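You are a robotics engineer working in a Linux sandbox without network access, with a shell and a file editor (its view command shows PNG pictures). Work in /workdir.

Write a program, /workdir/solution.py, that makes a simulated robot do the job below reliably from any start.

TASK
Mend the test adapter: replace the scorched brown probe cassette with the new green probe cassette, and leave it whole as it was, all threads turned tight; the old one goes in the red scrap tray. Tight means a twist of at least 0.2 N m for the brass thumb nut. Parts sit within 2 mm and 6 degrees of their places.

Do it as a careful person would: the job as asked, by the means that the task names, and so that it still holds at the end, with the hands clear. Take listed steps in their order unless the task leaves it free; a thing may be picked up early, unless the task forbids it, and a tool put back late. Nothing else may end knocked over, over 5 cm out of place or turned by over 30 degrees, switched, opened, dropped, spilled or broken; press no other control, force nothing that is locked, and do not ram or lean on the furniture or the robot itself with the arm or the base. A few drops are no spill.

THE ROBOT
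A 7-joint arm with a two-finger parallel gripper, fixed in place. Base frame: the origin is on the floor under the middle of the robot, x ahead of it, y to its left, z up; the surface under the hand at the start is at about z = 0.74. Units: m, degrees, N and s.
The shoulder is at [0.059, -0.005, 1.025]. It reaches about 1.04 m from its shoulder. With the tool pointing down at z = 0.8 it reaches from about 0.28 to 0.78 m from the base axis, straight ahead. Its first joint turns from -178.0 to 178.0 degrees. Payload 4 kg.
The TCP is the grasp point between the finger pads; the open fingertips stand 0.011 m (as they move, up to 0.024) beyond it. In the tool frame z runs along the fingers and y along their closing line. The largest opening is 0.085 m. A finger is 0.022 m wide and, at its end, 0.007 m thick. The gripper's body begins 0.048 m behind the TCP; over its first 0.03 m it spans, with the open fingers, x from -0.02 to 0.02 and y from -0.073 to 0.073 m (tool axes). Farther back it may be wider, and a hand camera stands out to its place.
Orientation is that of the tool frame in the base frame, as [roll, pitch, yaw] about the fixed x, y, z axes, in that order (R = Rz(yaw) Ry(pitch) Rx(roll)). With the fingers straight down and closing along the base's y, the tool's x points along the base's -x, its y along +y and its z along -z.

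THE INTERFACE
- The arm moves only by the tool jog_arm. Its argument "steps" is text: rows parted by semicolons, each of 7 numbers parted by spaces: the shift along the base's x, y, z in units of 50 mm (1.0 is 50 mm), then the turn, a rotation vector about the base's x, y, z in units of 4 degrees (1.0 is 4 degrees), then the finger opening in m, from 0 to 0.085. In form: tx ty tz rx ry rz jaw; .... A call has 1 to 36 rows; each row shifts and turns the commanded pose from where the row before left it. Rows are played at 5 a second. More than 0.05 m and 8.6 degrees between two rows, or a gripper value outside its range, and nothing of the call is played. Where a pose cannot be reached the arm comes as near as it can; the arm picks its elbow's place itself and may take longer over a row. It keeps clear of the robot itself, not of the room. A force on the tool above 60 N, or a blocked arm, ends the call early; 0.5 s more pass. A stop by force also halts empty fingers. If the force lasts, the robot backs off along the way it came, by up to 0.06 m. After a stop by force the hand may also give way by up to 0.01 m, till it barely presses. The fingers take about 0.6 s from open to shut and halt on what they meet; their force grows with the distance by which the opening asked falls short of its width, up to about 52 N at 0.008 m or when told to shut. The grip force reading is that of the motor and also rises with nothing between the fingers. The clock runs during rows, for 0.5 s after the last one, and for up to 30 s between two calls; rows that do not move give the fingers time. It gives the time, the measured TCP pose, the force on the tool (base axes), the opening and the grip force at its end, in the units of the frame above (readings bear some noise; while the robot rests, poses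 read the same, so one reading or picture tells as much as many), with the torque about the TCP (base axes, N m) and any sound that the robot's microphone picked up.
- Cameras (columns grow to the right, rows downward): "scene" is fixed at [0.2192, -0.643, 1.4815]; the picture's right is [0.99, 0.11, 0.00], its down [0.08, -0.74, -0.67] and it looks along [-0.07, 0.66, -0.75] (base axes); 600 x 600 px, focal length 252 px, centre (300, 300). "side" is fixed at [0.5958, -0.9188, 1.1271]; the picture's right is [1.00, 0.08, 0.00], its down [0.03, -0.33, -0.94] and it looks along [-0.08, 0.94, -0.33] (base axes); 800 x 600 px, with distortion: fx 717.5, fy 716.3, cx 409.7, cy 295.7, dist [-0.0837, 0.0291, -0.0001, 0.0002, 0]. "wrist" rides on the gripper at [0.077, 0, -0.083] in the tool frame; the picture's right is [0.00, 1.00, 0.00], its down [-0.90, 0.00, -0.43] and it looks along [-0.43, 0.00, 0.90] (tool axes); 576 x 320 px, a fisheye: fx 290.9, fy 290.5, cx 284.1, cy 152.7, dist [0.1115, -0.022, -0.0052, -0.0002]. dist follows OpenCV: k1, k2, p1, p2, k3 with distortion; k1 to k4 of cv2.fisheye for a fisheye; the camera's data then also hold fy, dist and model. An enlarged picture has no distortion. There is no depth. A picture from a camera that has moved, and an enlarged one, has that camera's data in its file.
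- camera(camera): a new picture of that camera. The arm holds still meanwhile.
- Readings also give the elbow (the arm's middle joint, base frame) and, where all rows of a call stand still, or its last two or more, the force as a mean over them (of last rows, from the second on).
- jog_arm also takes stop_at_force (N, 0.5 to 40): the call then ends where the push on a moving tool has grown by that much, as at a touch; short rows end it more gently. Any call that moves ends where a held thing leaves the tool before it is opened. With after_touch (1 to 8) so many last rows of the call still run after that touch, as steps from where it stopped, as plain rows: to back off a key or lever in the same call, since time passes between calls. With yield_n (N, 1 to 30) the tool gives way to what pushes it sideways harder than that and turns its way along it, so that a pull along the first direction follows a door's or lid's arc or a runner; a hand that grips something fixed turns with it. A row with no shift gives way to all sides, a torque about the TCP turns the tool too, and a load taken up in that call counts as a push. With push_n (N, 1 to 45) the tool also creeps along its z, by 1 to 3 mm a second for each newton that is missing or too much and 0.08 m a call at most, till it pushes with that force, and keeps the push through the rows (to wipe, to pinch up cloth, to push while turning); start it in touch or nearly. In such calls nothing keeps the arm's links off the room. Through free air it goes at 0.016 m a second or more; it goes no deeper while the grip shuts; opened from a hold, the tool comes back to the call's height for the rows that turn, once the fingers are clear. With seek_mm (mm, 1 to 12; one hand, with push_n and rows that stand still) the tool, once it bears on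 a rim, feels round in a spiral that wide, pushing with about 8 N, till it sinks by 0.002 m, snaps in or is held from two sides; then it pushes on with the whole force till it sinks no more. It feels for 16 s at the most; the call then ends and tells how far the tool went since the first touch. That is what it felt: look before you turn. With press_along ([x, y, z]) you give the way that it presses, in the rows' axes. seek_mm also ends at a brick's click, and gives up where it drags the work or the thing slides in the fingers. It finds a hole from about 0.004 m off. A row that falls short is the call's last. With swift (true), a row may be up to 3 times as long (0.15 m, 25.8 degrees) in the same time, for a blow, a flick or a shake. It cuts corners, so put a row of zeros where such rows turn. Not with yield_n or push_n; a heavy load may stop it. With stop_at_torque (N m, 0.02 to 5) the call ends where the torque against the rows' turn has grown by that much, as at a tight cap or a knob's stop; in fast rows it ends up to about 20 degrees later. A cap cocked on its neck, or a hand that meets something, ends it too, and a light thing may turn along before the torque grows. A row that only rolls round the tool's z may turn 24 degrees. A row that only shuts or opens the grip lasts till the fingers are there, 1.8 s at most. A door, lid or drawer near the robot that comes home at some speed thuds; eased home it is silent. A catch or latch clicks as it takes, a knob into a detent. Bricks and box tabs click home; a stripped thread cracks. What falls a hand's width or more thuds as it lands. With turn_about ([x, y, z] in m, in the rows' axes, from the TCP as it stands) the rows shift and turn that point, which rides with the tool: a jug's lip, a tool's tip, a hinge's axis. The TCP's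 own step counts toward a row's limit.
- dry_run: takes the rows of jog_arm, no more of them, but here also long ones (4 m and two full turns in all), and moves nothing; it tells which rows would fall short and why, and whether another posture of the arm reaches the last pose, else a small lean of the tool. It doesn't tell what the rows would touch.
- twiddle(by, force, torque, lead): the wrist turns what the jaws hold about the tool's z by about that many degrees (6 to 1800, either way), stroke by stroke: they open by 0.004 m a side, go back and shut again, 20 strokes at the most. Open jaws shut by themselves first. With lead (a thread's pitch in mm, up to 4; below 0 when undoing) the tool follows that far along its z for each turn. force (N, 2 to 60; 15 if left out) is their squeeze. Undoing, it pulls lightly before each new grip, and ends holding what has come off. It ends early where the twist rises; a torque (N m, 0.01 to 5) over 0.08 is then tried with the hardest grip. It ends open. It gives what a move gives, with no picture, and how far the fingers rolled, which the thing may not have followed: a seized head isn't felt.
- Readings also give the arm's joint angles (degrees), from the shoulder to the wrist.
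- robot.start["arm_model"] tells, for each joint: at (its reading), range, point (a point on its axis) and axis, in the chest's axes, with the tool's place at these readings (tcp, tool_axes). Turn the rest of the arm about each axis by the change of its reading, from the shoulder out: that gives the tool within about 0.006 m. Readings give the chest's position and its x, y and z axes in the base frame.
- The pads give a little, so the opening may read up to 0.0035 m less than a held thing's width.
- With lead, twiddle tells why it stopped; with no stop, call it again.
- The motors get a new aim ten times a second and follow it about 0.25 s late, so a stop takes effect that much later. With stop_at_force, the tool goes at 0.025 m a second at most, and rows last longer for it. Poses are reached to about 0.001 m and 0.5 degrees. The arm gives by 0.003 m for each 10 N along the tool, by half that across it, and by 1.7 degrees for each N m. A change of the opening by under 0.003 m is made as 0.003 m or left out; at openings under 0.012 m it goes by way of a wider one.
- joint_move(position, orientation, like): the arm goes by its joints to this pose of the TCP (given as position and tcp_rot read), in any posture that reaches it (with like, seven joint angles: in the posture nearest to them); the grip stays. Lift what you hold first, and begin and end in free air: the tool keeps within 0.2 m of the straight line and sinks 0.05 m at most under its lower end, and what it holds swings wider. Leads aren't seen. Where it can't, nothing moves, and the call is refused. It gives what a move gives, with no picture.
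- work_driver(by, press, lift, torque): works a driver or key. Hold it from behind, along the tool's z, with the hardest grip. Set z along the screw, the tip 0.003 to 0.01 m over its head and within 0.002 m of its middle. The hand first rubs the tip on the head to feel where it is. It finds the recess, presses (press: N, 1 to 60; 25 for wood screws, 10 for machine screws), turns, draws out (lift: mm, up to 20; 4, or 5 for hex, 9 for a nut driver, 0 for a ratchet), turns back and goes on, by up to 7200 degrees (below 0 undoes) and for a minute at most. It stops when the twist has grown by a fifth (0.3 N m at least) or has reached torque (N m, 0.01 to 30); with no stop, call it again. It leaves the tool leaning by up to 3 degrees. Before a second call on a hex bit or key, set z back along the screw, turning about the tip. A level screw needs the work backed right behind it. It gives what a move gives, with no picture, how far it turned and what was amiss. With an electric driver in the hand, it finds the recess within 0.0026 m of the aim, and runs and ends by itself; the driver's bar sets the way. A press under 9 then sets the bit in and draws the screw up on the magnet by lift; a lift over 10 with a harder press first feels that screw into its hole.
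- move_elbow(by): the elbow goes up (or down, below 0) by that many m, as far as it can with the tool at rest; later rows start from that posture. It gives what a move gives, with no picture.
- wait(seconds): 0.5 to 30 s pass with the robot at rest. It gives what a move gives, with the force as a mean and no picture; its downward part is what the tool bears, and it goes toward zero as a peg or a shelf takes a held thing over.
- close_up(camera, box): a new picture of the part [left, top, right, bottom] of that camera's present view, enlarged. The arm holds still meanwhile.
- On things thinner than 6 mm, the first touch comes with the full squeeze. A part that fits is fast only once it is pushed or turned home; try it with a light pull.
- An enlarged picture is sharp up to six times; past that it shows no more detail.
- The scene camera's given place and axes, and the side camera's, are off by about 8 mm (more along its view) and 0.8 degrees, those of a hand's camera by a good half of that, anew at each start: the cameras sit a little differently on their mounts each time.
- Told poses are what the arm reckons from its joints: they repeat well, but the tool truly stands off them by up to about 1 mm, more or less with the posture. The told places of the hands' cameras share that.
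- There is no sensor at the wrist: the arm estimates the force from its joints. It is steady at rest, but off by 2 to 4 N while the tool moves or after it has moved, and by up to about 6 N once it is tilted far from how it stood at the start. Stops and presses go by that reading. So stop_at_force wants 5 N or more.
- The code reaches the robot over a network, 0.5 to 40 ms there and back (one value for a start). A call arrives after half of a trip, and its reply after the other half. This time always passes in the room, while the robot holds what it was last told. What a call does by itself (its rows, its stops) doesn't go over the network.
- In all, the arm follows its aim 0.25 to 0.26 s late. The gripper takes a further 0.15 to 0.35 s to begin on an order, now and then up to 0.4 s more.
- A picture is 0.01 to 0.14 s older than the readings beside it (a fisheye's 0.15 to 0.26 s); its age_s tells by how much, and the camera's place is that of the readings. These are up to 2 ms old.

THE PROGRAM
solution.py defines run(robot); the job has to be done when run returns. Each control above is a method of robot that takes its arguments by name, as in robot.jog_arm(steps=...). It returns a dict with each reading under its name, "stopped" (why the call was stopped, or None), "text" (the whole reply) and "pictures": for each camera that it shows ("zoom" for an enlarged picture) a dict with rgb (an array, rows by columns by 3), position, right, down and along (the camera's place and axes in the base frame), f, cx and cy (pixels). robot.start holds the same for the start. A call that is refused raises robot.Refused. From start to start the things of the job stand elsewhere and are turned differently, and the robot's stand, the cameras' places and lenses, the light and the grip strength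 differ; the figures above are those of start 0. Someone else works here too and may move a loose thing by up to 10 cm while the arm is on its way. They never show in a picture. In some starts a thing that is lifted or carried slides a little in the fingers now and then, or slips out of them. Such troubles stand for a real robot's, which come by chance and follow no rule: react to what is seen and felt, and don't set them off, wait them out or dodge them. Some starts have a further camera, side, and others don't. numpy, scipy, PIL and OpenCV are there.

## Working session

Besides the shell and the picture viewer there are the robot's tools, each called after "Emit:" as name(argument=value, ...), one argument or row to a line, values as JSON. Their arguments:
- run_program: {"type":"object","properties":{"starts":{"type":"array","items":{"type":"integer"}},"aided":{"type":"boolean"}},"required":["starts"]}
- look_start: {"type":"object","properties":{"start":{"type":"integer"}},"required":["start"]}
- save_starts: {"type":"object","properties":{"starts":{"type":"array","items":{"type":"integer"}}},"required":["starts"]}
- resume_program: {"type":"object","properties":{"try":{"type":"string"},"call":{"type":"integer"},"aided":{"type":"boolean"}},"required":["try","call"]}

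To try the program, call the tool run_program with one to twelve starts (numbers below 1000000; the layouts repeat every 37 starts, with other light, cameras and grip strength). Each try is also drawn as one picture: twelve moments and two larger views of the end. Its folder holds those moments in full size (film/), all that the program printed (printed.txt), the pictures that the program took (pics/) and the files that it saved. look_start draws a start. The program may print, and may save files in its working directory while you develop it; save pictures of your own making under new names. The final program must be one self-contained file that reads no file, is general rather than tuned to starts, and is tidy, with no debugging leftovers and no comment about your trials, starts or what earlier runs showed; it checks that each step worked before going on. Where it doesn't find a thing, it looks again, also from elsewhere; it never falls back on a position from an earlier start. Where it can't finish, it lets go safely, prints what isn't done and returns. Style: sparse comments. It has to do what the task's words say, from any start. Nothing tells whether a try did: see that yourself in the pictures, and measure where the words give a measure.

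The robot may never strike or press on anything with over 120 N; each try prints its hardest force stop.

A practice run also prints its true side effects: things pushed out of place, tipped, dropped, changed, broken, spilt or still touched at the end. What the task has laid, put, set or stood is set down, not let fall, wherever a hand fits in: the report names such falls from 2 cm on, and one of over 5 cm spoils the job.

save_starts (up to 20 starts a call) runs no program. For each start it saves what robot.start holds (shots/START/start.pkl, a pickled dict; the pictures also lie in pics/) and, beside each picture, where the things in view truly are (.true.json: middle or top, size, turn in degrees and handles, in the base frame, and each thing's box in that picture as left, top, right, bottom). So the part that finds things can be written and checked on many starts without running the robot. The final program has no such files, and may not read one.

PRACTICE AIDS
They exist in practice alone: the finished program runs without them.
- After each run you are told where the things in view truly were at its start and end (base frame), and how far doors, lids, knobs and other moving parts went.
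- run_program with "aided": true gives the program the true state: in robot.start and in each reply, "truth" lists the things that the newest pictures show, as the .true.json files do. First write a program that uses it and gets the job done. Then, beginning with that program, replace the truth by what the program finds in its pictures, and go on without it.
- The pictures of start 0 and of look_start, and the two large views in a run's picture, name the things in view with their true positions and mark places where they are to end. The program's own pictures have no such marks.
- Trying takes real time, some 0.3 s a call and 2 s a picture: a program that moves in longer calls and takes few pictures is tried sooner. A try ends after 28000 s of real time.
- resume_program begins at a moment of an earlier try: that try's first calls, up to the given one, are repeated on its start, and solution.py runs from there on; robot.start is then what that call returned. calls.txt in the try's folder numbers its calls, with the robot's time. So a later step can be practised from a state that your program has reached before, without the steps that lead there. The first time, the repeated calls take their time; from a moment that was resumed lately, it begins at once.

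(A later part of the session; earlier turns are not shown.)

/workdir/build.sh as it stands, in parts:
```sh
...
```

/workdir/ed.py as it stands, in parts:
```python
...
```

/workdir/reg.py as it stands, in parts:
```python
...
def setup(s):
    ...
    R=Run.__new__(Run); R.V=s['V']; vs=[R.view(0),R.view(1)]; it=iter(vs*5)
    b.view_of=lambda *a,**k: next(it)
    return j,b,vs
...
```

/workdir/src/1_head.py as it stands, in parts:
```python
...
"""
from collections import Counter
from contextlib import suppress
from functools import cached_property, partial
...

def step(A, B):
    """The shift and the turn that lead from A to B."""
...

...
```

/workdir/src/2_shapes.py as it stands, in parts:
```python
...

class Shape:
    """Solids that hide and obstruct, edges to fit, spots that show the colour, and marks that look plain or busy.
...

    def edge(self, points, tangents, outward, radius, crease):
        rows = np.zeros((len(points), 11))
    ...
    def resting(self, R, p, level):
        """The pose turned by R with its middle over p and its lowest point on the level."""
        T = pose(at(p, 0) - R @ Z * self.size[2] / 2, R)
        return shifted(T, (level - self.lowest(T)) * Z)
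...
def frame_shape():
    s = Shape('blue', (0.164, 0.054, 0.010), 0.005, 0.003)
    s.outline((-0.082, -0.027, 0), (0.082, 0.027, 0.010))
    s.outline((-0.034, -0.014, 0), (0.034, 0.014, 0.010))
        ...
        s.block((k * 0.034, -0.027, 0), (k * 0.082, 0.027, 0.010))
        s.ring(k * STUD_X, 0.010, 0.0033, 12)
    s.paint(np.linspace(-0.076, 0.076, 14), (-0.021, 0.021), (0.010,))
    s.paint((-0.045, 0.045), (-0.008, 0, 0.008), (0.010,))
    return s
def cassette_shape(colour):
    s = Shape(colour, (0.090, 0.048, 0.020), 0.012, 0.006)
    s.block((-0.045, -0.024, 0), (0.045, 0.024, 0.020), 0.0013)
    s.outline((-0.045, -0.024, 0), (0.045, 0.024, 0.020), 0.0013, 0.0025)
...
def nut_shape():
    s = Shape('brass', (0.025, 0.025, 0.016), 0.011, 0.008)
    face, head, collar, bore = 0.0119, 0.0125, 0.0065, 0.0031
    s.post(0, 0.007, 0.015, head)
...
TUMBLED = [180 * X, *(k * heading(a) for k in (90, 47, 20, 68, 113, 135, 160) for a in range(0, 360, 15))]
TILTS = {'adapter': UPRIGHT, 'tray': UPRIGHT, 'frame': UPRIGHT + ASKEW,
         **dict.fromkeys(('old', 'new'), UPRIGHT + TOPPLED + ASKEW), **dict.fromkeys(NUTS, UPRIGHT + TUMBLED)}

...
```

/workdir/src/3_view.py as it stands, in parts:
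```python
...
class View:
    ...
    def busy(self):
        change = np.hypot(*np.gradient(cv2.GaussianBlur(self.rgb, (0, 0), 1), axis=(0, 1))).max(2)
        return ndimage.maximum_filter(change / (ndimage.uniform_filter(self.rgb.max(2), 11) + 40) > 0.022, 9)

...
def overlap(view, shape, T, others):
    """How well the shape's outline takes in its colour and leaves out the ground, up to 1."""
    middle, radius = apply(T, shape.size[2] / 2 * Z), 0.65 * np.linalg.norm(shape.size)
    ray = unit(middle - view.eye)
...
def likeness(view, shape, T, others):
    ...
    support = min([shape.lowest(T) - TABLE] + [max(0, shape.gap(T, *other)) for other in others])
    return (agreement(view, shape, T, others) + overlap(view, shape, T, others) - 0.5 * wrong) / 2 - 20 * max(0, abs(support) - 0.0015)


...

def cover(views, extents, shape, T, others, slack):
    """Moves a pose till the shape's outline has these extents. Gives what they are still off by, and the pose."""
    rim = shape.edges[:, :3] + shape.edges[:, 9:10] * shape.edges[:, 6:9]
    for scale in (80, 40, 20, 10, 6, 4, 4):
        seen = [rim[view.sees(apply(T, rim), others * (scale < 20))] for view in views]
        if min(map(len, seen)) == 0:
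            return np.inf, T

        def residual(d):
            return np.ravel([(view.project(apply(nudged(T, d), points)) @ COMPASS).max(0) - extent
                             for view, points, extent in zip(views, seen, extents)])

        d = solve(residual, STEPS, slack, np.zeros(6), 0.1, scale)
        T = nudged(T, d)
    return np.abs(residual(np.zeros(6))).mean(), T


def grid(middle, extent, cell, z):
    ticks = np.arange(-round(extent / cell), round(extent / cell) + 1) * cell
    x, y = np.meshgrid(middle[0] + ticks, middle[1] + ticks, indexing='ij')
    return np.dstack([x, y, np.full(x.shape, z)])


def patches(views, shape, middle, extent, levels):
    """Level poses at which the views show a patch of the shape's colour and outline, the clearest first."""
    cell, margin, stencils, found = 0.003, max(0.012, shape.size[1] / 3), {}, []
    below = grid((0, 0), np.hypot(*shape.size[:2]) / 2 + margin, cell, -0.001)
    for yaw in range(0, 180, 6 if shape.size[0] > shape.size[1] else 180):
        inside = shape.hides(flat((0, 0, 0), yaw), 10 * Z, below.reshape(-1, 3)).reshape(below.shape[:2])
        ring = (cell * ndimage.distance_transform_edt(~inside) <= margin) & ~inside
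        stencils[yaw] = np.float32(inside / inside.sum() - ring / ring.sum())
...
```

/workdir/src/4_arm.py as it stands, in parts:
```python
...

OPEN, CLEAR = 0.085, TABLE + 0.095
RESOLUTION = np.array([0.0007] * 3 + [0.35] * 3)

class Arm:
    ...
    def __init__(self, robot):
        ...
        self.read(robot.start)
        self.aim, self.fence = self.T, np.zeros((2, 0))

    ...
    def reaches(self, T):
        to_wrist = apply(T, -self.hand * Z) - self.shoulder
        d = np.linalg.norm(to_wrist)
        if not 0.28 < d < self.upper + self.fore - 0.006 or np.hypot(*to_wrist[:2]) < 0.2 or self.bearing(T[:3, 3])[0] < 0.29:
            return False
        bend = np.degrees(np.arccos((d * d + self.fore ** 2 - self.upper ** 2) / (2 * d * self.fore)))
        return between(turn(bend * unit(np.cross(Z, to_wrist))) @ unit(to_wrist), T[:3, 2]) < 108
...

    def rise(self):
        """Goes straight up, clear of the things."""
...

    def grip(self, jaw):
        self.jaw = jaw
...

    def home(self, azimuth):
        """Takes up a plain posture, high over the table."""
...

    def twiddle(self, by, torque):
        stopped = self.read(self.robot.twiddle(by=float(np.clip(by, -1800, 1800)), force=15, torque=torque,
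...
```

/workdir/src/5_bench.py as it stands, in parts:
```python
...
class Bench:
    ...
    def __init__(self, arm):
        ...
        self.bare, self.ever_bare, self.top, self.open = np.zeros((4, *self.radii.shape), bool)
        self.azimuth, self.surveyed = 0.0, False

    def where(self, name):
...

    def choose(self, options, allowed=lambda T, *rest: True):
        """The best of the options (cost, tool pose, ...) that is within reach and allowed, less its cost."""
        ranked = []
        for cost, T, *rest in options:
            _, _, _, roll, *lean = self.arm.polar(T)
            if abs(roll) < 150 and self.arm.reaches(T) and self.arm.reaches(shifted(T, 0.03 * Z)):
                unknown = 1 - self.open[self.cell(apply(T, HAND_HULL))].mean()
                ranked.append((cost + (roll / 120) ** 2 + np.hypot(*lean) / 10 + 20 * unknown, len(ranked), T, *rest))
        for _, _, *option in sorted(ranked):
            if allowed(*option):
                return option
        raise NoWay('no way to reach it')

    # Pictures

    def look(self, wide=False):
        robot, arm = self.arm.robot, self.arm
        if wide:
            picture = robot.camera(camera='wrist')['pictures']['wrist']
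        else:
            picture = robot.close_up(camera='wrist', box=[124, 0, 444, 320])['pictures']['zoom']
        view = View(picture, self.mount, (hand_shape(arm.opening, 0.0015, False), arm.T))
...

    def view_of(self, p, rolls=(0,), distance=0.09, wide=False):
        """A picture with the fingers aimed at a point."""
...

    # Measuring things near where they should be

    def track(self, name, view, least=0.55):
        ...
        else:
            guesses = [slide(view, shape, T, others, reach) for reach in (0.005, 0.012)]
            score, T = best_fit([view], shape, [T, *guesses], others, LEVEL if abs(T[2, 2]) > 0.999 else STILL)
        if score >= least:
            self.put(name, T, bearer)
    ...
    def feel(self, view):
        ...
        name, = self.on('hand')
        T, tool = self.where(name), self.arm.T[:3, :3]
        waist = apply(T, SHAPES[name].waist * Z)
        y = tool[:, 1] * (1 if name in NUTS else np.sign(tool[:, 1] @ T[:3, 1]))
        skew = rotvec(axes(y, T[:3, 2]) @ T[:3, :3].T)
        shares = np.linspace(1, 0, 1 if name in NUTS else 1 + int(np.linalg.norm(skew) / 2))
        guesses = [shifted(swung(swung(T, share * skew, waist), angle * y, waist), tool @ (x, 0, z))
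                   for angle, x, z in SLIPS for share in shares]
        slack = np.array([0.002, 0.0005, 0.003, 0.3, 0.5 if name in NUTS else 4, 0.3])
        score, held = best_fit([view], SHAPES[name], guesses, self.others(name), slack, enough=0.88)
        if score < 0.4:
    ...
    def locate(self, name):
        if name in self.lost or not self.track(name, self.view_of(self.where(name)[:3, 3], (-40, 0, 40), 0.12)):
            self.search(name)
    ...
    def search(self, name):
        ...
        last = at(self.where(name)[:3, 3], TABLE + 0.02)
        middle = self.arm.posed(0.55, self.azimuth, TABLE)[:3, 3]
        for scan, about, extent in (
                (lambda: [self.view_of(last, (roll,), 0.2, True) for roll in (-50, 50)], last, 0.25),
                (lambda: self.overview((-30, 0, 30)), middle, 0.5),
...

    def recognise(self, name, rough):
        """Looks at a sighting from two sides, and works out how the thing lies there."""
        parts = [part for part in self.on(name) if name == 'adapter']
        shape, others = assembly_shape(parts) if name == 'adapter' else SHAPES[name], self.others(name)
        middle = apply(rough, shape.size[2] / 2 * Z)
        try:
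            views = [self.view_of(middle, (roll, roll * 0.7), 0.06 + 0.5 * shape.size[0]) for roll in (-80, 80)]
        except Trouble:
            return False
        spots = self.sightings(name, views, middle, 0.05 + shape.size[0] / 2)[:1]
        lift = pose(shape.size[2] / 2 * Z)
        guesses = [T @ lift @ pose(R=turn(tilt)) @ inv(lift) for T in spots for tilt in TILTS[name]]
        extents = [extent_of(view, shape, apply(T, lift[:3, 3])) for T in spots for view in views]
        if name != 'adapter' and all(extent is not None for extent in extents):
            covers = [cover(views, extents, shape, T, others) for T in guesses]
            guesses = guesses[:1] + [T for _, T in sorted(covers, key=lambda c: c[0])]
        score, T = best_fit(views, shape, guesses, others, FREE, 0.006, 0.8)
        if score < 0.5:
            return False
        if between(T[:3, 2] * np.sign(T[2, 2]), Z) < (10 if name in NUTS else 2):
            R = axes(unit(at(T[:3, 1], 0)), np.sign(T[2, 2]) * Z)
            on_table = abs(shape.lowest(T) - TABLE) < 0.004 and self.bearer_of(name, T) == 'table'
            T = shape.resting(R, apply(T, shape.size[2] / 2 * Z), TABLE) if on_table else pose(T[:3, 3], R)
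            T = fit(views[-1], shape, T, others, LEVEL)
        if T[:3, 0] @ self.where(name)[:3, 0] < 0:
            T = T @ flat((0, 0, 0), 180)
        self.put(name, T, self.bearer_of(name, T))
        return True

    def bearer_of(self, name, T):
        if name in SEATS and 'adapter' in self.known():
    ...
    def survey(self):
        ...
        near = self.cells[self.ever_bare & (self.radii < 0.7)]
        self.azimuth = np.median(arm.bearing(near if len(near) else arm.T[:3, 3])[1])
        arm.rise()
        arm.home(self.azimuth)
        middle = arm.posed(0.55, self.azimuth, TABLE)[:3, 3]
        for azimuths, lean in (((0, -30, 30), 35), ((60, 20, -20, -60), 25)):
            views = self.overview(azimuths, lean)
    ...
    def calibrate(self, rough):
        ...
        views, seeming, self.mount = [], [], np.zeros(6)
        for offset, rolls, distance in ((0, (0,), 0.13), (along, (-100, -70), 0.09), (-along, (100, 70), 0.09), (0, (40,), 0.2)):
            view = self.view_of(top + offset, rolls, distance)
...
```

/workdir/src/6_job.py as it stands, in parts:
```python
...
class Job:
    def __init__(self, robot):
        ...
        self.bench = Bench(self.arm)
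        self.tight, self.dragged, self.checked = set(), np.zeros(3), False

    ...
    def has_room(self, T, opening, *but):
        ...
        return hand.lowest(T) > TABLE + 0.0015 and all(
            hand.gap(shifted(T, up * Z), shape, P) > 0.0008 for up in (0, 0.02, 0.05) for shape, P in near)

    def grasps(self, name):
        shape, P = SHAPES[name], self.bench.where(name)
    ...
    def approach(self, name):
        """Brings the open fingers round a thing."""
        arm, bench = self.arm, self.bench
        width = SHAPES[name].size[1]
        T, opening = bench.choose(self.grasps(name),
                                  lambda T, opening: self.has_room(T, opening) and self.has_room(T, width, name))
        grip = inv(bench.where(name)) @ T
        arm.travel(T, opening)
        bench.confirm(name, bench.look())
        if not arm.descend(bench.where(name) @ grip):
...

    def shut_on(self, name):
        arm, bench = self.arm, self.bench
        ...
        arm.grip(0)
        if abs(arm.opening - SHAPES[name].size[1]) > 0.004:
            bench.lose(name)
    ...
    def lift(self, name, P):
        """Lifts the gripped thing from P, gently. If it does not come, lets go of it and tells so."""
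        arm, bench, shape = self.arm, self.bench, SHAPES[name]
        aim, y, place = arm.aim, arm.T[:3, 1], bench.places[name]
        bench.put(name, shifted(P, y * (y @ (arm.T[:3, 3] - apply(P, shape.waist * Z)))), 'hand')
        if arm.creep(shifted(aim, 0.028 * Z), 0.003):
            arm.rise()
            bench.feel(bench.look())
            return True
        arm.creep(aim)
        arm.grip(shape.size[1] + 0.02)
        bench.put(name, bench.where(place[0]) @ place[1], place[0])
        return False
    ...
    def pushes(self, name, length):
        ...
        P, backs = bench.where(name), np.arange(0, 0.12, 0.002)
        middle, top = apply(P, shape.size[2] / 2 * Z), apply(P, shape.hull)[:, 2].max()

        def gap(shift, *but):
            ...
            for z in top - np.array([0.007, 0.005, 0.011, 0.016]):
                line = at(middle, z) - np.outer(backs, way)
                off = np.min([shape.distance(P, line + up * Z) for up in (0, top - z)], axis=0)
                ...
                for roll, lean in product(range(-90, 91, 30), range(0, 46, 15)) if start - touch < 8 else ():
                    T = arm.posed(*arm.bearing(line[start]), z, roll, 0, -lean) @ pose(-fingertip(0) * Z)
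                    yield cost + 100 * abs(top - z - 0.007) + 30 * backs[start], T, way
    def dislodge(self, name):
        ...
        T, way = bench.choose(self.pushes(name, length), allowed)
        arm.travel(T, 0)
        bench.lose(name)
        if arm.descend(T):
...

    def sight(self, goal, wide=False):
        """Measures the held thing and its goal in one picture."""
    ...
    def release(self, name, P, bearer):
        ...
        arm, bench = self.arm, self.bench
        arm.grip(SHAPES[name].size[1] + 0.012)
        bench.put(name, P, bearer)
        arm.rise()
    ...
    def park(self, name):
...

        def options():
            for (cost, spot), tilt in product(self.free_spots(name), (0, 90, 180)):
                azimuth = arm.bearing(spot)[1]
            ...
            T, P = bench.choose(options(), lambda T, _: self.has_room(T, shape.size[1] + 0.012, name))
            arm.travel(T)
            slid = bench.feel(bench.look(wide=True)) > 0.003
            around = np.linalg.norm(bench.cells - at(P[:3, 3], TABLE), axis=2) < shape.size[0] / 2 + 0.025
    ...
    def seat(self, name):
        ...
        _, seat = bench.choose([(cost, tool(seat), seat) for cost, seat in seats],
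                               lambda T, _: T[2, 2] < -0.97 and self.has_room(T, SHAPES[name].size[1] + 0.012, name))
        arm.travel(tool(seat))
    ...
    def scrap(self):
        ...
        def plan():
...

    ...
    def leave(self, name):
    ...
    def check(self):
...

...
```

View /workdir/tmp/a.png

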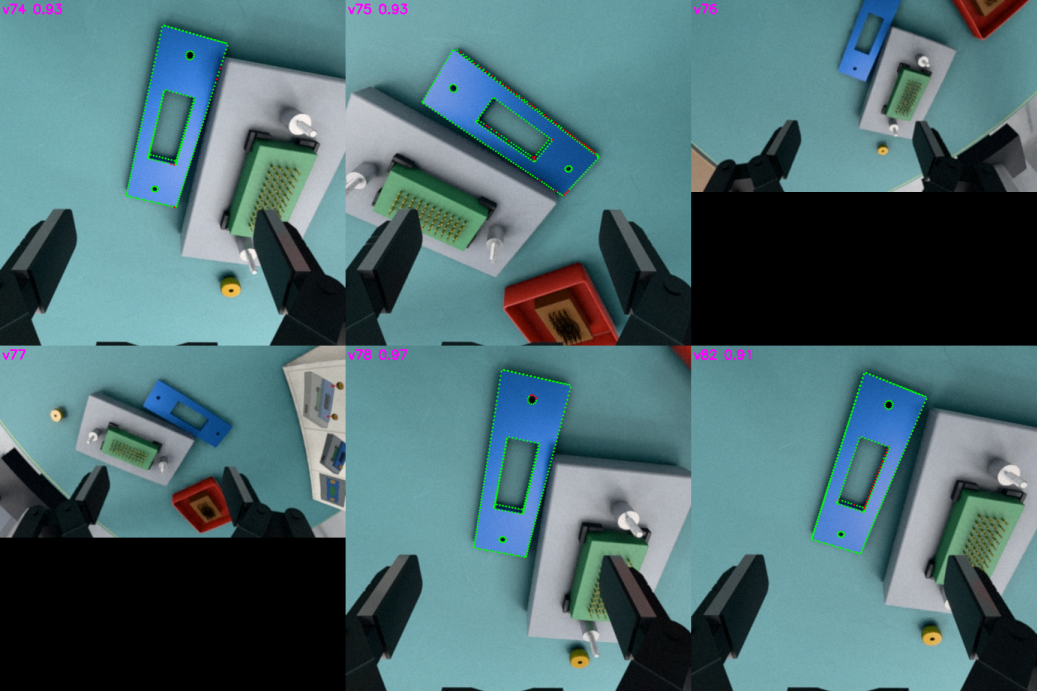

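```bash
cd /workdir && python3 - <<'EOF'
from ed import *
sub(1,"from collections import Counter\n","from collections import Counter, namedtuple\n")
sub(1,'''def step(A, B):''','''def backed(T, by=0.025):
    return T @ pose(-by * Z)


def step(A, B):''')
span(2,"class Shape:","    def edge(self",'''# The pads close along the y axis of `site`. Their tips come along its z, `bite` past it and nowhere past `limit`.
Grip = namedtuple('Grip', 'site width bite limit')


class Shape:
    """Solids that hide and obstruct, edges to fit, spots that show the colour, and marks that look plain or busy.

    An edge point holds its place, tangent, outward direction, rounding, and whether it shows off the outline too.
    The spare grips are for a thing that lies where its usual ones find no room.
    """

    def __init__(self, colour=None, size=None):
        self.colour, self.size, self.solids, self.grips, self.spare_grips = colour, size, [], [], []
        self.edges, self.spots, self.marks = np.zeros((0, 11)), np.zeros((0, 3)), np.zeros((0, 4))

    @property
    def middle(self):
        return self.size[2] / 2 * Z

    def plate_grips(self, waist, bite, offsets):
        """Grips across the width, and across the thickness at the rim."""
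        length, width, thickness = self.size
        across = [Grip(pose((x, 0, waist), axes(Y, -Z)), width, bite, waist - 0.002) for x in offsets]
        rim = [(x * X + k * (width / 2 - 0.005) * Y, -k * Y) for x in offsets for k in (-1, 1)]
        rim += [(k * (length / 2 - 0.005) * X, -k * X) for k in (-1, 1)]
        self.grips, self.spare_grips = across[:1], across[1:]
        self.spare_grips += [Grip(pose(p + self.middle, axes(Z, inward)), thickness, 0.004, 0.006) for p, inward in rim]

''')
sub(2,"T = pose(at(p, 0) - R @ Z * self.size[2] / 2, R)","T = pose(at(p, 0) - R @ self.middle, R)")
sub(2,'''    s = Shape('blue', (0.164, 0.054, 0.010), 0.005, 0.003)
''','''    s = Shape('blue', (0.164, 0.054, 0.010))
    s.plate_grips(0.005, 0.003, (0, 0.03, -0.03, 0.06, -0.06))
''')
sub(2,'''        s.ring(k * STUD_X, 0.010, 0.0033, 12)
''','''        s.ring(k * STUD_X, 0.010, 0.0033, 12)
        s.spare_grips.append(Grip(pose((0, k * 0.0205, 0.005), axes(Y, -Z)), 0.013, 0.003, 0.003))
''')
sub(2,'''    s = Shape(colour, (0.090, 0.048, 0.020), 0.012, 0.006)
''','''    s = Shape(colour, (0.090, 0.048, 0.020))
    s.plate_grips(0.012, 0.006, (0, 0.025, -0.025))
''')
sub(2,'''    s = Shape('brass', (0.025, 0.025, 0.016), 0.011, 0.008)
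''','''    s = Shape('brass', (0.025, 0.025, 0.016))
    s.grips = [Grip(pose(0.011 * Z, axes(heading(a), -Z)), 0.025, 0.008, 0.009) for a in range(0, 180, 15)]
    s.spare_grips = [Grip(pose(s.middle, axes(Z, k * X)), 0.016, 0.006, 0.009) for k in (-1, 1)]
''')
sub(3,"> 0.022, 9)","> 0.02, 3)")
sub(3,"middle, radius = apply(T, shape.size[2] / 2 * Z), 0.65","middle, radius = apply(T, shape.middle), 0.65")
sub(3,'''    return (agreement(view, shape, T, others) + overlap(view, shape, T, others) - 0.5 * wrong) / 2 - 20 * max(0, abs(support) - 0.0015)
''','''    looks = agreement(view, shape, T, others) + overlap(view, shape, T, others) - 0.5 * wrong
    return looks / 2 - 20 * max(0, abs(support) - 0.0015)
''')
span(3,"def cover(","def grid(",'''def cover(views, extents, shape, T, others, slack):
    """Moves a pose till the shape's outline has these extents."""
    rim = shape.edges[:, :3] + shape.edges[:, 9:10] * shape.edges[:, 6:9]
    for scale in (80, 40, 20, 10, 6, 4, 4) if shape.size[0] > 0.05 else (20, 8, 4):
        seen = [rim[view.sees(apply(T, rim), others * (scale < 20))] for view in views]
        if min(map(len, seen)) == 0:
            break

        def residual(d):
            return np.ravel([(view.project(apply(nudged(T, d), points)) @ COMPASS).max(0) - extent
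                             for view, points, extent in zip(views, seen, extents)])

        T = nudged(T, solve(residual, STEPS, slack, np.zeros(6), 0.1, scale))
    return T


def find_pose(views, name, rough, others):
    """How a loose part lies, whichever way up, and how well the views bear that out."""
    shape = SHAPES[name]
    extents = [extent_of(view, shape, apply(rough, shape.middle)) for view in views]
    if any(extent is None for extent in extents):
        return 0, rough
    rounded = name in NUTS
    guesses = [cover(views, extents, shape, swung(rough, rough[:3, :3] @ tilt, apply(rough, shape.middle)), others,
                     FREE * (3, 3, 3, *[0.03 if rounded else 0.7] * 3)) for tilt in TILTS[name]]
    guesses[2:] = sorted(guesses[2:], key=lambda T: -sum(overlap(view, shape, T, others) for view in views))[:30]
    return best_fit(views, shape, guesses, others, FREE * (0.25 if rounded else 1), 0, 0.93, likeness)


''')
sub(2,"TILTS = {'adapter': UPRIGHT, 'tray': UPRIGHT, 'frame': UPRIGHT + ASKEW,\n         **dict.fromkeys(('old', 'new'), UPRIGHT + TOPPLED + ASKEW), **dict.fromkeys(NUTS, UPRIGHT + TUMBLED)}",
"TILTS = {'frame': UPRIGHT + ASKEW, **dict.fromkeys(('old', 'new'), UPRIGHT + TOPPLED + ASKEW),\n         **dict.fromkeys(NUTS, UPRIGHT + TUMBLED)}")
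# arm
span(4,"    def rise(self):","    def grip",'''    def over(self, T):
        """Where the last stretch to T begins: straight above it with a load, else back along the fingers."""
        return shifted(T, 0.025 * Z) if len(self.load) else backed(T)

    def rise(self):
        for way_up in (self.over, self.aloft):
            T = way_up(self.aim)
            if self.headroom(self.aim) < -0.002 and self.reaches(T) and not self.creep(T, 0.005, 12):
                raise Trouble('the hand is caught')

    def descend(self, T):
        """Comes down on T from aloft; tells whether it arrived."""
        self.go(self.aloft(self.over(T)))
        self.settle()
        return all(self.creep(P, 0.005) for P in (self.over(T), T) if P[2, 3] < self.aim[2, 3])

    def travel(self, T, jaw=None):
        """Goes up, and round on the near side of the fence to the pose aloft over T."""
        self.rise()
        if jaw is not None and not len(self.load):
            self.jaw = jaw
        if self.cramped or abs(wrap(self.joints[6] - self.polar(self.aim)[3])) > 30 and not len(self.load):
            self.home()
        a, b = self.polar(self.aim), self.polar(self.aloft(T))
        radii, azimuths = self.fence
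        safe = max(0.42, radii[(azimuths - a[1]) * (azimuths - b[1]) <= 0].min(initial=1))
        for end in (a, b) if abs(a[1] - b[1]) > 6 else ():
            if end[0] > safe + 0.005:
                self.go(self.aloft(self.posed(safe, *end[1:])), high=True)
        self.go(self.aloft(T), high=True)
        self.settle()

''')
span(4,"    def home(self, azimuth):","    def twiddle",'''    def home(self):
        """Takes up a plain posture, high over the near side of the table."""
        radius, azimuth, z, *turns = self.polar(self.aim)
        with suppress(Trouble):
            self.go(self.aloft(self.posed(min(radius, 0.45), azimuth, max(z, TABLE + 0.31), *turns)))
        p = self.posed(0.42, self.ahead, TABLE + 0.31)[:3, 3]
        self.cramped = False
        stopped = self.read(self.robot.joint_move(position=p.tolist(), orientation=[180, 0, self.ahead],
                                                  like=[self.ahead, 15, 0, 90, 0, 75, 0]))
        self.aim = self.T
        if stopped:
            raise Trouble(stopped)

''')
sub(4,"self.aim, self.fence = self.T, np.zeros((2, 0))","self.aim, self.fence, self.ahead = self.T, np.zeros((2, 0)), 0.0")
sub(4,"or self.bearing(T[:3, 3])[0] < 0.29:\n            return False\n","or radius < 0.29:\n            return False\n")
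sub(4,"        d = np.linalg.norm(to_wrist)\n","        d, radius = np.linalg.norm(to_wrist), self.bearing(T[:3, 3])[0]\n")
# bench
sub(5,"        self.azimuth, self.surveyed = 0.0, False\n","        self.chosen, self.shunned, self.surveyed = [], np.zeros((0, 4, 4)), False\n")
span(5,"    def choose(self","    # Pictures",'''    def choose(self, options, allowed=lambda T, *rest: True):
        """The best of the options (cost, tool pose, ...) that is within reach and allowed, less its cost."""
        arm, ranked = self.arm, []
        for cost, T, *rest in options:
            _, azimuth, _, roll, *lean = arm.polar(T)
            if abs(roll) < 150 and arm.reaches(T) and arm.reaches(shifted(arm.over(T), 0.01 * Z)):
                unknown = 1 - self.open[self.cell(apply(T, HAND_HULL))].mean()
                failed = np.exp(-(((self.shunned - T) * (3, 3, 3, 40)) ** 2).sum((1, 2))).sum()
                cost += (roll / 120) ** 2 + np.hypot(*lean) / 10 + max(0, azimuth - MAST) / 2 + 20 * unknown + 2 * failed
                ranked.append((cost, len(ranked), T, *rest))
        for _, _, *option in sorted(ranked):
            if allowed(*option):
                self.chosen.append(option[0])
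                return option
        raise NoWay('no way to reach it')

    def shun(self):
        """Makes the poses that led to a trouble less likely to be chosen again."""
        self.shunned, self.chosen = np.array([*self.shunned, *self.chosen[-4:]]).reshape(-1, 4, 4), []

''')
sub(4,"OPEN, CLEAR = 0.085, TABLE + 0.095\n","OPEN, CLEAR, WRIST_EYE = 0.085, TABLE + 0.095, (0.077, 0, -0.083)\nMAST = 95  # Past this azimuth the arm comes near the robot's own mast.\n")
span(5,"    def view_of(self","    # Measuring things",'''    def view_of(self, p, rolls, distance, wide=False):
        """A picture with the fingers aimed at a point, at the first of the rolls that has a clear sight of it."""
        radius, azimuth = self.arm.bearing(p)
        around, others = p + 0.01 * np.r_[np.eye(3), -np.eye(3)[:2]], self.others()

        def options():
            for (i, roll), lean in product(enumerate(rolls), range(0, 50, 5)):
                T = backed(self.arm.posed(radius, azimuth, p[2], roll, 0, -lean), distance)
                T = backed(T, min(0, self.arm.headroom(T)) / T[2, 2])
                hidden = sum(shape.hides(P, apply(T, WRIST_EYE), around).mean() for shape, P in others)
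                yield 0.7 * i + 5 * hidden * bool(self.lost), T

        self.arm.travel(self.choose(options())[0], OPEN)
        return self.look(wide)

    def overview(self, azimuths, lean=35):
        arm, views = self.arm, []
        for azimuth in azimuths:
            T = arm.posed(0.45, min(arm.ahead + azimuth, MAST), TABLE + 0.33, 0, 0, -lean)
            arm.travel(swung(T, max(0, arm.ahead + azimuth - MAST) / 2 * Z, T[:3, 3]), OPEN)
            views.append(self.look(wide=True))
        return views

''')
span(5,"        else:\n            guesses = [slide(view","        if score >= least:",'''        else:
            guesses = [T, *(slide(view, shape, T, others, reach) for reach in (0.002, 0.005, 0.012, 0.025))]
            slack, judge = LEVEL if abs(T[2, 2]) > 0.999 else STILL, likeness if name in NUTS else agreement
            score, T = best_fit([view], shape, guesses, others, slack, judge=judge)
''')
span(5,"        T, tool = self.where(name), self.arm.T[:3, :3]","        score, held = best_fit",'''        T, tool = self.where(name), self.arm.T[:3, :3]
        pads, y = apply(self.arm.T, (fingertip(self.arm.opening) - 0.006) * Z), tool[:, 1]
        closing = np.round(y @ T[:3, :3])
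        skew = unit(np.cross(T[:3, :3] @ closing, y)) * between(unit(T[:3, :3] @ closing), y)
        shares = np.linspace(1, 0, 1 + int(np.linalg.norm(skew) / 2))
        guesses = [shifted(swung(swung(T, share * skew, pads), angle * y, pads), tool @ (x, 0, z))
                   for angle, x, z in SLIPS for share in shares]
        slack = np.r_[np.where(closing, 0.0005, 0.0025), np.where(closing, 0.5 if name in NUTS else 4, 0.3)]
''')
sub(5,"self.view_of(self.where(name)[:3, 3], (-40, 0, 40), 0.12)","self.view_of(self.where(name)[:3, 3], (0, -40, 40), 0.12)")
sub(5,"        middle = self.arm.posed(0.55, self.azimuth, TABLE)[:3, 3]\n        for scan","        middle = self.arm.posed(0.55, self.arm.ahead, TABLE)[:3, 3]\n        for scan")
sub(5,"self.view_of(last, (roll,), 0.2, True)","self.view_of(last, (roll, 0), 0.2, True)")
span(5,"    def recognise(self","    def bearer_of",'''    def recognise(self, name, rough):
        """Looks at a sighting from two sides, and works out how the thing lies there."""
        shape, others = assembly_shape(self.on(name)) if name == 'adapter' else SHAPES[name], self.others(name)
        middle, distance = apply(rough, shape.middle), 0.06 + 0.5 * shape.size[0]
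        try:
            views = [self.view_of(middle, (-55, -95, -15), distance)]
            views.append(self.view_of(middle, self.arm.polar(self.arm.T)[3] + (110, 75, 150), distance))
        except NoWay:
            return False
        score = 0
        for T in self.sightings(name, views, middle, distance)[:1]:
            score, T = find_pose(views, name, T, others) if name in SEATS else best_fit(views, shape, [T], others, FREE, 0.012)
        if score < 0.55:
            return False
        if between(T[:3, 2] * np.sign(T[2, 2]), Z) < (8 if name in NUTS else 2):
            R = axes(unit(at(T[:3, 1], 0)), np.sign(T[2, 2]) * Z)
            on_table = abs(shape.lowest(T) - TABLE) < 0.004 and self.bearer_of(name, T) == 'table'
            T = shape.resting(R, apply(T, shape.middle), TABLE) if on_table else pose(T[:3, 3], R)
            T = fit(views[-1], shape, T, others, LEVEL)
        elif name in NUTS:
            T = pose(T[:3, 3], axes(unit(np.cross(Z, T[:3, 2])), T[:3, 2]))
        if T[:3, 0] @ self.where(name)[:3, 0] < 0:
            T = T @ flat((0, 0, 0), 180)
        self.put(name, T, self.bearer_of(name, T))
        return True

''')
sub(5,'''        self.azimuth = np.median(arm.bearing(near if len(near) else arm.T[:3, 3])[1])
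        arm.rise()
        arm.home(self.azimuth)
        middle = arm.posed(0.55, self.azimuth, TABLE)[:3, 3]
''','''        arm.ahead = float(min(np.median(arm.bearing(near if len(near) else arm.T[:3, 3])[1]), MAST - 15))
        arm.rise()
        arm.home()
        middle = arm.posed(0.55, arm.ahead, TABLE)[:3, 3]
''')
sub(5,"(along, (-100, -70), 0.09), (-along, (100, 70), 0.09)","(along, (-70, -100), 0.09), (-along, (70, 100), 0.09)")
sub(5,'''        for T in self.sightings(name, views, middle, distance)[:1]:''','''        for T in self.sightings(name, views, middle, distance)[:1]:''')
# job
sub(6,"self.tight, self.dragged, self.checked = set(), np.zeros(3), False","self.grip, self.tight, self.dragged, self.checked = None, set(), np.zeros(3), False")
sub(6,"hand.gap(shifted(T, up * Z), shape, P) > 0.0008 for up in (0, 0.02, 0.05) for shape, P in near)","hand.gap(P, *thing) > 0.0008 for P in (T, backed(T, 0.012), backed(T), shifted(backed(T), 0.025 * Z))\n            for thing in near)")
span(6,"    def grasps(self","    def shut_on",'''    def grasps(self, name, grips):
        P, on_stud = self.bench.where(name), name in NUTS and self.seated(name)
        for grip in grips:
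            site, width = P @ grip.site, grip.width
            tips = list(product((-0.011, 0.011), (-width / 2 - 0.007, width / 2 + 0.007), (fingertip(width),)))
            rolls = [roll for roll in (0, 5, -5, 9, -9, 13, -13)
                     if abs(np.radians(roll)) * width <= 0.55 * SHAPES[name].size[2] * (name not in NUTS)]
            pitches = (0,) if on_stud else range(-50, 51, 5) if abs(site[2, 1]) < 0.85 else ()
            for k, pitch, roll in product((-1, 1), pitches, rolls):
                R = axes(k * site[:3, 1], -Z) @ turn(pitch * Y) @ turn(roll * X)
                T = backed(pose(site[:3, 3], R), fingertip(width) - grip.bite)
                askew = between(R[:, 2], site[:3, 2])
                if askew < 60:
                    T = shifted(T, site[:3, 2] * min(0, grip.limit - apply(inv(site) @ T, tips)[:, 2].max()))
                T = shifted(T, Z * max(0, TABLE + 0.002 - apply(T, tips)[:, 2].min()))
                cost = askew / 8 + abs(roll) / 3 + 30 * np.linalg.norm(grip.site[:3, 3]) + 3 * abs(grip.site[2, 1])
                for higher, spare in product((0, 0.003), (0.022, 0.010)) if R[2, 2] < -0.55 else ():
                    yield cost + 700 * higher - 100 * spare, shifted(T, higher * Z), width + spare, grip

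    def approach(self, name):
        """Brings the open fingers round a thing."""
        arm, bench, shape = self.arm, self.bench, SHAPES[name]

        def allowed(T, opening, grip):
            return self.has_room(T, opening) and self.has_room(T, grip.width, name)

        try:
            T, opening, self.grip = bench.choose(self.grasps(name, shape.grips), allowed)
        except NoWay:
            T, opening, self.grip = bench.choose(self.grasps(name, shape.spare_grips), allowed)
        relative = inv(bench.where(name)) @ T
        arm.travel(backed(T), opening)
        bench.confirm(name, bench.look())
        if not arm.descend(bench.where(name) @ relative):
            bench.lose(name)
            raise Trouble(f'the fingers do not get round the {LABELS[name]}')
        arm.settle()

''')
sub(6,"if abs(arm.opening - SHAPES[name].size[1]) > 0.004:","if abs(arm.opening - self.grip.width) > 0.004:")
span(6,"        arm, bench, shape = self.arm, self.bench, SHAPES[name]\n        aim, y, place","        if arm.creep(shifted(aim, 0.028",'''        arm, bench = self.arm, self.bench
        aim, y, place = arm.aim, arm.T[:3, 1], bench.places[name]
        P = shifted(P, y * (y @ (arm.T - P @ self.grip.site)[:3, 3]))
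        if name in NUTS and abs(y @ P[:3, 2]) < 0.7:
            P = pose(P[:3, 3], axes(y, P[:3, 2]))
        bench.put(name, P, 'hand')
''')
sub(6,"        arm.grip(shape.size[1] + 0.02)\n        bench.put(name, bench.where(place[0])","        arm.grip(self.grip.width + 0.02)\n        bench.put(name, bench.where(place[0])")
sub(6,"        middle, top = apply(P, shape.size[2] / 2 * Z), apply(P, shape.hull)[:, 2].max()\n","        middle, hull = apply(P, shape.middle), apply(P, shape.hull)\n        top = hull[:, 2].max()\n")
sub(6,"line = at(middle, z) - np.outer(backs, way)","line = at(hull[hull[:, 2] > z].mean(0), z) - np.outer(backs, way)")
sub(6,"T = arm.posed(*arm.bearing(line[start]), z, roll, 0, -lean) @ pose(-fingertip(0) * Z)","T = backed(arm.posed(*arm.bearing(line[start]), z, roll, 0, -lean), fingertip(0))")
sub(6,"        arm.travel(T, 0)\n","        arm.travel(backed(T), 0)\n")
sub(6,"        arm.grip(SHAPES[name].size[1] + 0.012)\n        bench.put(name, P, bearer)","        arm.grip(self.grip.width + 0.012)\n        bench.put(name, P, bearer)")
sub(6,'''    def sight(self, goal''','''    def can_let_go(self, T, *_):
        return self.has_room(T, self.grip.width + 0.012, *self.bench.on('hand'))

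    def sight(self, goal''')
span(6,"        def options():\n            for (cost, spot), tilt","            arm.travel(T)\n            slid",'''        hand = hand_shape(self.grip.width + 0.012)
        tilts = [0 * X, 180 * X, 90 * Y, -90 * Y] + [k * X for k in (30, -30, 45, -45, 58, -58) if name not in NUTS]

        def options():
            for (cost, spot), tilt in product(self.free_spots(name), tilts):
                for yaw in (90, -90) if tilt[1] else range(0, 360, 15):
                    R = turn((arm.bearing(spot)[1] + yaw) * Z) @ turn(tilt)
                    if self.tool_for(name, pose(R=R))[2, 2] > -0.5:
                        break
                    P = shape.resting(R, spot, TABLE)
                    lack = max(0, TABLE + 0.002 - hand.lowest(self.tool_for(name, P)))
                    if lack < 0.01:
                        yield cost + np.linalg.norm(tilt) / 5 + 500 * lack, self.tool_for(name, shifted(P, lack * Z)), P

        for _ in range(6):
            T, P = bench.choose(options(), self.can_let_go)
''')
sub(6,'''                               lambda T, _: T[2, 2] < -0.97 and self.has_room(T, SHAPES[name].size[1] + 0.012, name))''','''                               lambda T, _: T[2, 2] < -0.97 and self.can_let_go(T))''')
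sub(6,"lambda T, _: self.has_room(T, shape.size[1] + 0.012, 'old'))","self.can_let_go)")
span(6,"        shape = SHAPES[name]\n        height = arm.T[2, 3]","        arm.rise()\n\n    def tighten",'''        site, width, bite, _ = self.grip
        height = arm.T[2, 3] - (site[2, 3] - bite + fingertip(width)) - TABLE - NUT_SEAT
        bench.put(name, bench.where('adapter') @ shifted(SEATS[name], np.clip(height, 0, THREAD) * Z), 'adapter')
        arm.grip(width + 0.022)
''')
sub(6,"(-40, 0, 40), 0.07))","(0, -40, 40), 0.07))")
sub(6,"self.arm.posed(0.42, self.bench.azimuth, TABLE + 0.28)","self.arm.posed(0.42, self.arm.ahead, TABLE + 0.28)")
sub(6,"            print(f'Trouble: {trouble}.')\n","            print(f'Trouble: {trouble}.')\n            self.bench.shun()\n")
EOF
grep -n "\.azimuth\|waist\|size\[2\] / 2\|size\[1\]" src/*.py | cut -c1-170; ./build.sh; export OMP_NUM_THREADS=1 OPENBLAS_NUM_THREADS=1; sed -i 's/b.view_of=lambda \*a,\*\*k: next(it)/b.view_of=lambda *a,**k: next(it); j.arm.polar=lambda T,_p=j.arm.polar: _p(T)/' reg.py; time python3 reg.py test . -v | cut -c1-120 | grep "BAD\|nut\| of "
```

```text
src/2_shapes.py:21:        return self.size[2] / 2 * Z
src/2_shapes.py:23:    def plate_grips(self, waist, bite, offsets):
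src/2_shapes.py:26:        across = [Grip(pose((x, 0, waist), axes(Y, -Z)), width, bite, waist - 0.002) for x in offsets]
src/3_view.py:154:    turns = shifts[np.abs(shifts) <= min(0.7 * reach, 0.1 * abs(shape.size[0] - shape.size[1]) + 1e-9)]
src/3_view.py:193:    points = points[view.sees(points - 0.25 * shape.size[1] * ray, others)]
src/3_view.py:285:    cell, margin, stencils, found = 0.003, max(0.012, shape.size[1] / 3), {}, []
src/3_view.py:287:    for yaw in range(0, 180, 6 if shape.size[0] > shape.size[1] else 180):
src/3_view.py:292:        plane = grid(middle, extent, cell, level + shape.size[2] / 2)
1690 solution.py
ok  014_1:17 nut2 0.87 err [0.5, 1.2, -1.0] tilt 0/0 z 0.815 adapter 5.7s
ok  014_1:26 nut2 0.90 err [0.6, 1.1, -0.0] tilt 0/0 z 0.748 table 5.6s
ok  014_1:68 nut1 0.83 err [0.6, 0.5, -0.7] tilt 0/0 z 0.816 adapter 5.6s
ok  014_1:84 nut1 0.83 err [0.7, 0.8, -0.3] tilt 0/0 z 0.813 adapter 5.5s
ok  014_1:100 nut2 0.85 err [0.7, 0.8, -0.5] tilt 0/0 z 0.812 adapter 5.6s
ok  014_1:109 nut2 0.83 err [0.6, 0.7, -0.8] tilt 0/0 z 0.812 adapter 5.5s
ok  014_1:115 nut1 0.83 err [0.6, 0.7, 0.1] tilt 0/0 z 0.812 adapter 5.7s
ok  015_2:62 nut2 0.86 err [-0.1, -1.2, 0.3] tilt 0/0 z 0.818 adapter 5.5s
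BAD 016_10:13 nut1 0.71 err [-5.2, 1.6, -3.6] tilt 160/90 z 0.756 tray 5.4s
ok  016_15:13 nut1 0.82 err [1.0, 0.8, 0.0] tilt 180/180 z 0.748 table 5.9s
ok  016_15:21 nut2 0.85 err [-1.4, 0.4, -0.8] tilt 46/45 z 0.75 table 5.9s
ok  016_15:85 nut1 0.77 err [0.1, 0.8, -0.2] tilt 158/157 z 0.819 table 5.8s
BAD 016_15:102 nut1 MISSED -9.00 truth ([0.606, -0.17, 0.748], -29.0, 0)
BAD 016_15:104 nut1 0.75 err [-1.1, -2.3, 2.2] tilt 159/90 z 0.753 table 5.3s
ok  016_3:15 nut1 0.88 err [1.0, 0.6, 0.0] tilt 0/0 z 0.748 table 5.9s
ok  016_3:86 nut1 0.88 err [1.0, 0.5, -0.0] tilt 0/0 z 0.748 table 5.6s
ok  016_3:103 nut2 0.79 err [1.5, 0.4, 0.0] tilt 180/180 z 0.748 table 5.5s
ok  016_3:113 nut2 0.82 err [0.3, 0.4, -1.4] tilt 138/138 z 0.819 table 5.5s
ok  016_3:120 nut2 0.84 err [1.1, 0.5, -0.6] tilt 136/134 z 0.818 table 5.5s
ok  016_3:127 nut2 0.85 err [1.1, 0.5, -1.0] tilt 136/134 z 0.818 table 5.5s
ok  016_36:13 nut1 0.85 err [-0.3, 1.4, 0.0] tilt 180/180 z 0.748 table 5.6s
ok  016_36:81 nut1 0.82 err [-0.4, 1.4, 0.0] tilt 180/180 z 0.748 table 5.4s
ok  016_36:88 nut1 0.85 err [0.0, 1.8, 0.0] tilt 180/180 z 0.748 table 5.4s
ok  016_36:95 nut1 0.85 err [-0.2, 0.9, 0.0] tilt 180/180 z 0.748 table 5.4s
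ok  016_36:99 nut1 0.87 err [0.4, 1.1, 0.0] tilt 180/180 z 0.748 table 5.5s
ok  016_4:85 nut1 0.78 err [-0.6, 0.2, 0.0] tilt 180/180 z 0.748 table 5.5s
ok  016_4:101 nut1 0.78 err [-1.0, -0.8, -1.2] tilt 91/90 z 0.753 table 5.4s
BAD 016_4:106 nut1 nothing there: True 0.62
BAD 016_4:131 nut2 MISSED 0.00 truth ([0.656, -0.009, 0.812], -88.0, 0)
ok  016_6:78 nut1 0.89 err [-1.5, -0.6, 0.0] tilt 0/0 z 0.748 table 5.5s
ok  016_6:95 nut2 0.78 err [-2.1, 0.9, 0.0] tilt 180/180 z 0.748 table 5.5s
ok  016_6:129 nut2 0.75 err [-1.7, 1.1, 1.2] tilt 91/90 z 0.752 table 5.3s
BAD 016_8:15 nut1 MISSED -9.00 truth ([0.574, -0.003, 0.812], -58.0, 0)
ok  016_8:17 nut1 nothing there: False -9.00
ok  016_8:34 nut2 0.88 err [0.6, 0.2, -0.0] tilt 0/0 z 0.748 table 5.5s
84 of 90
real	2m20.150s
user	4m34.795s
sys	0m1.073s
```

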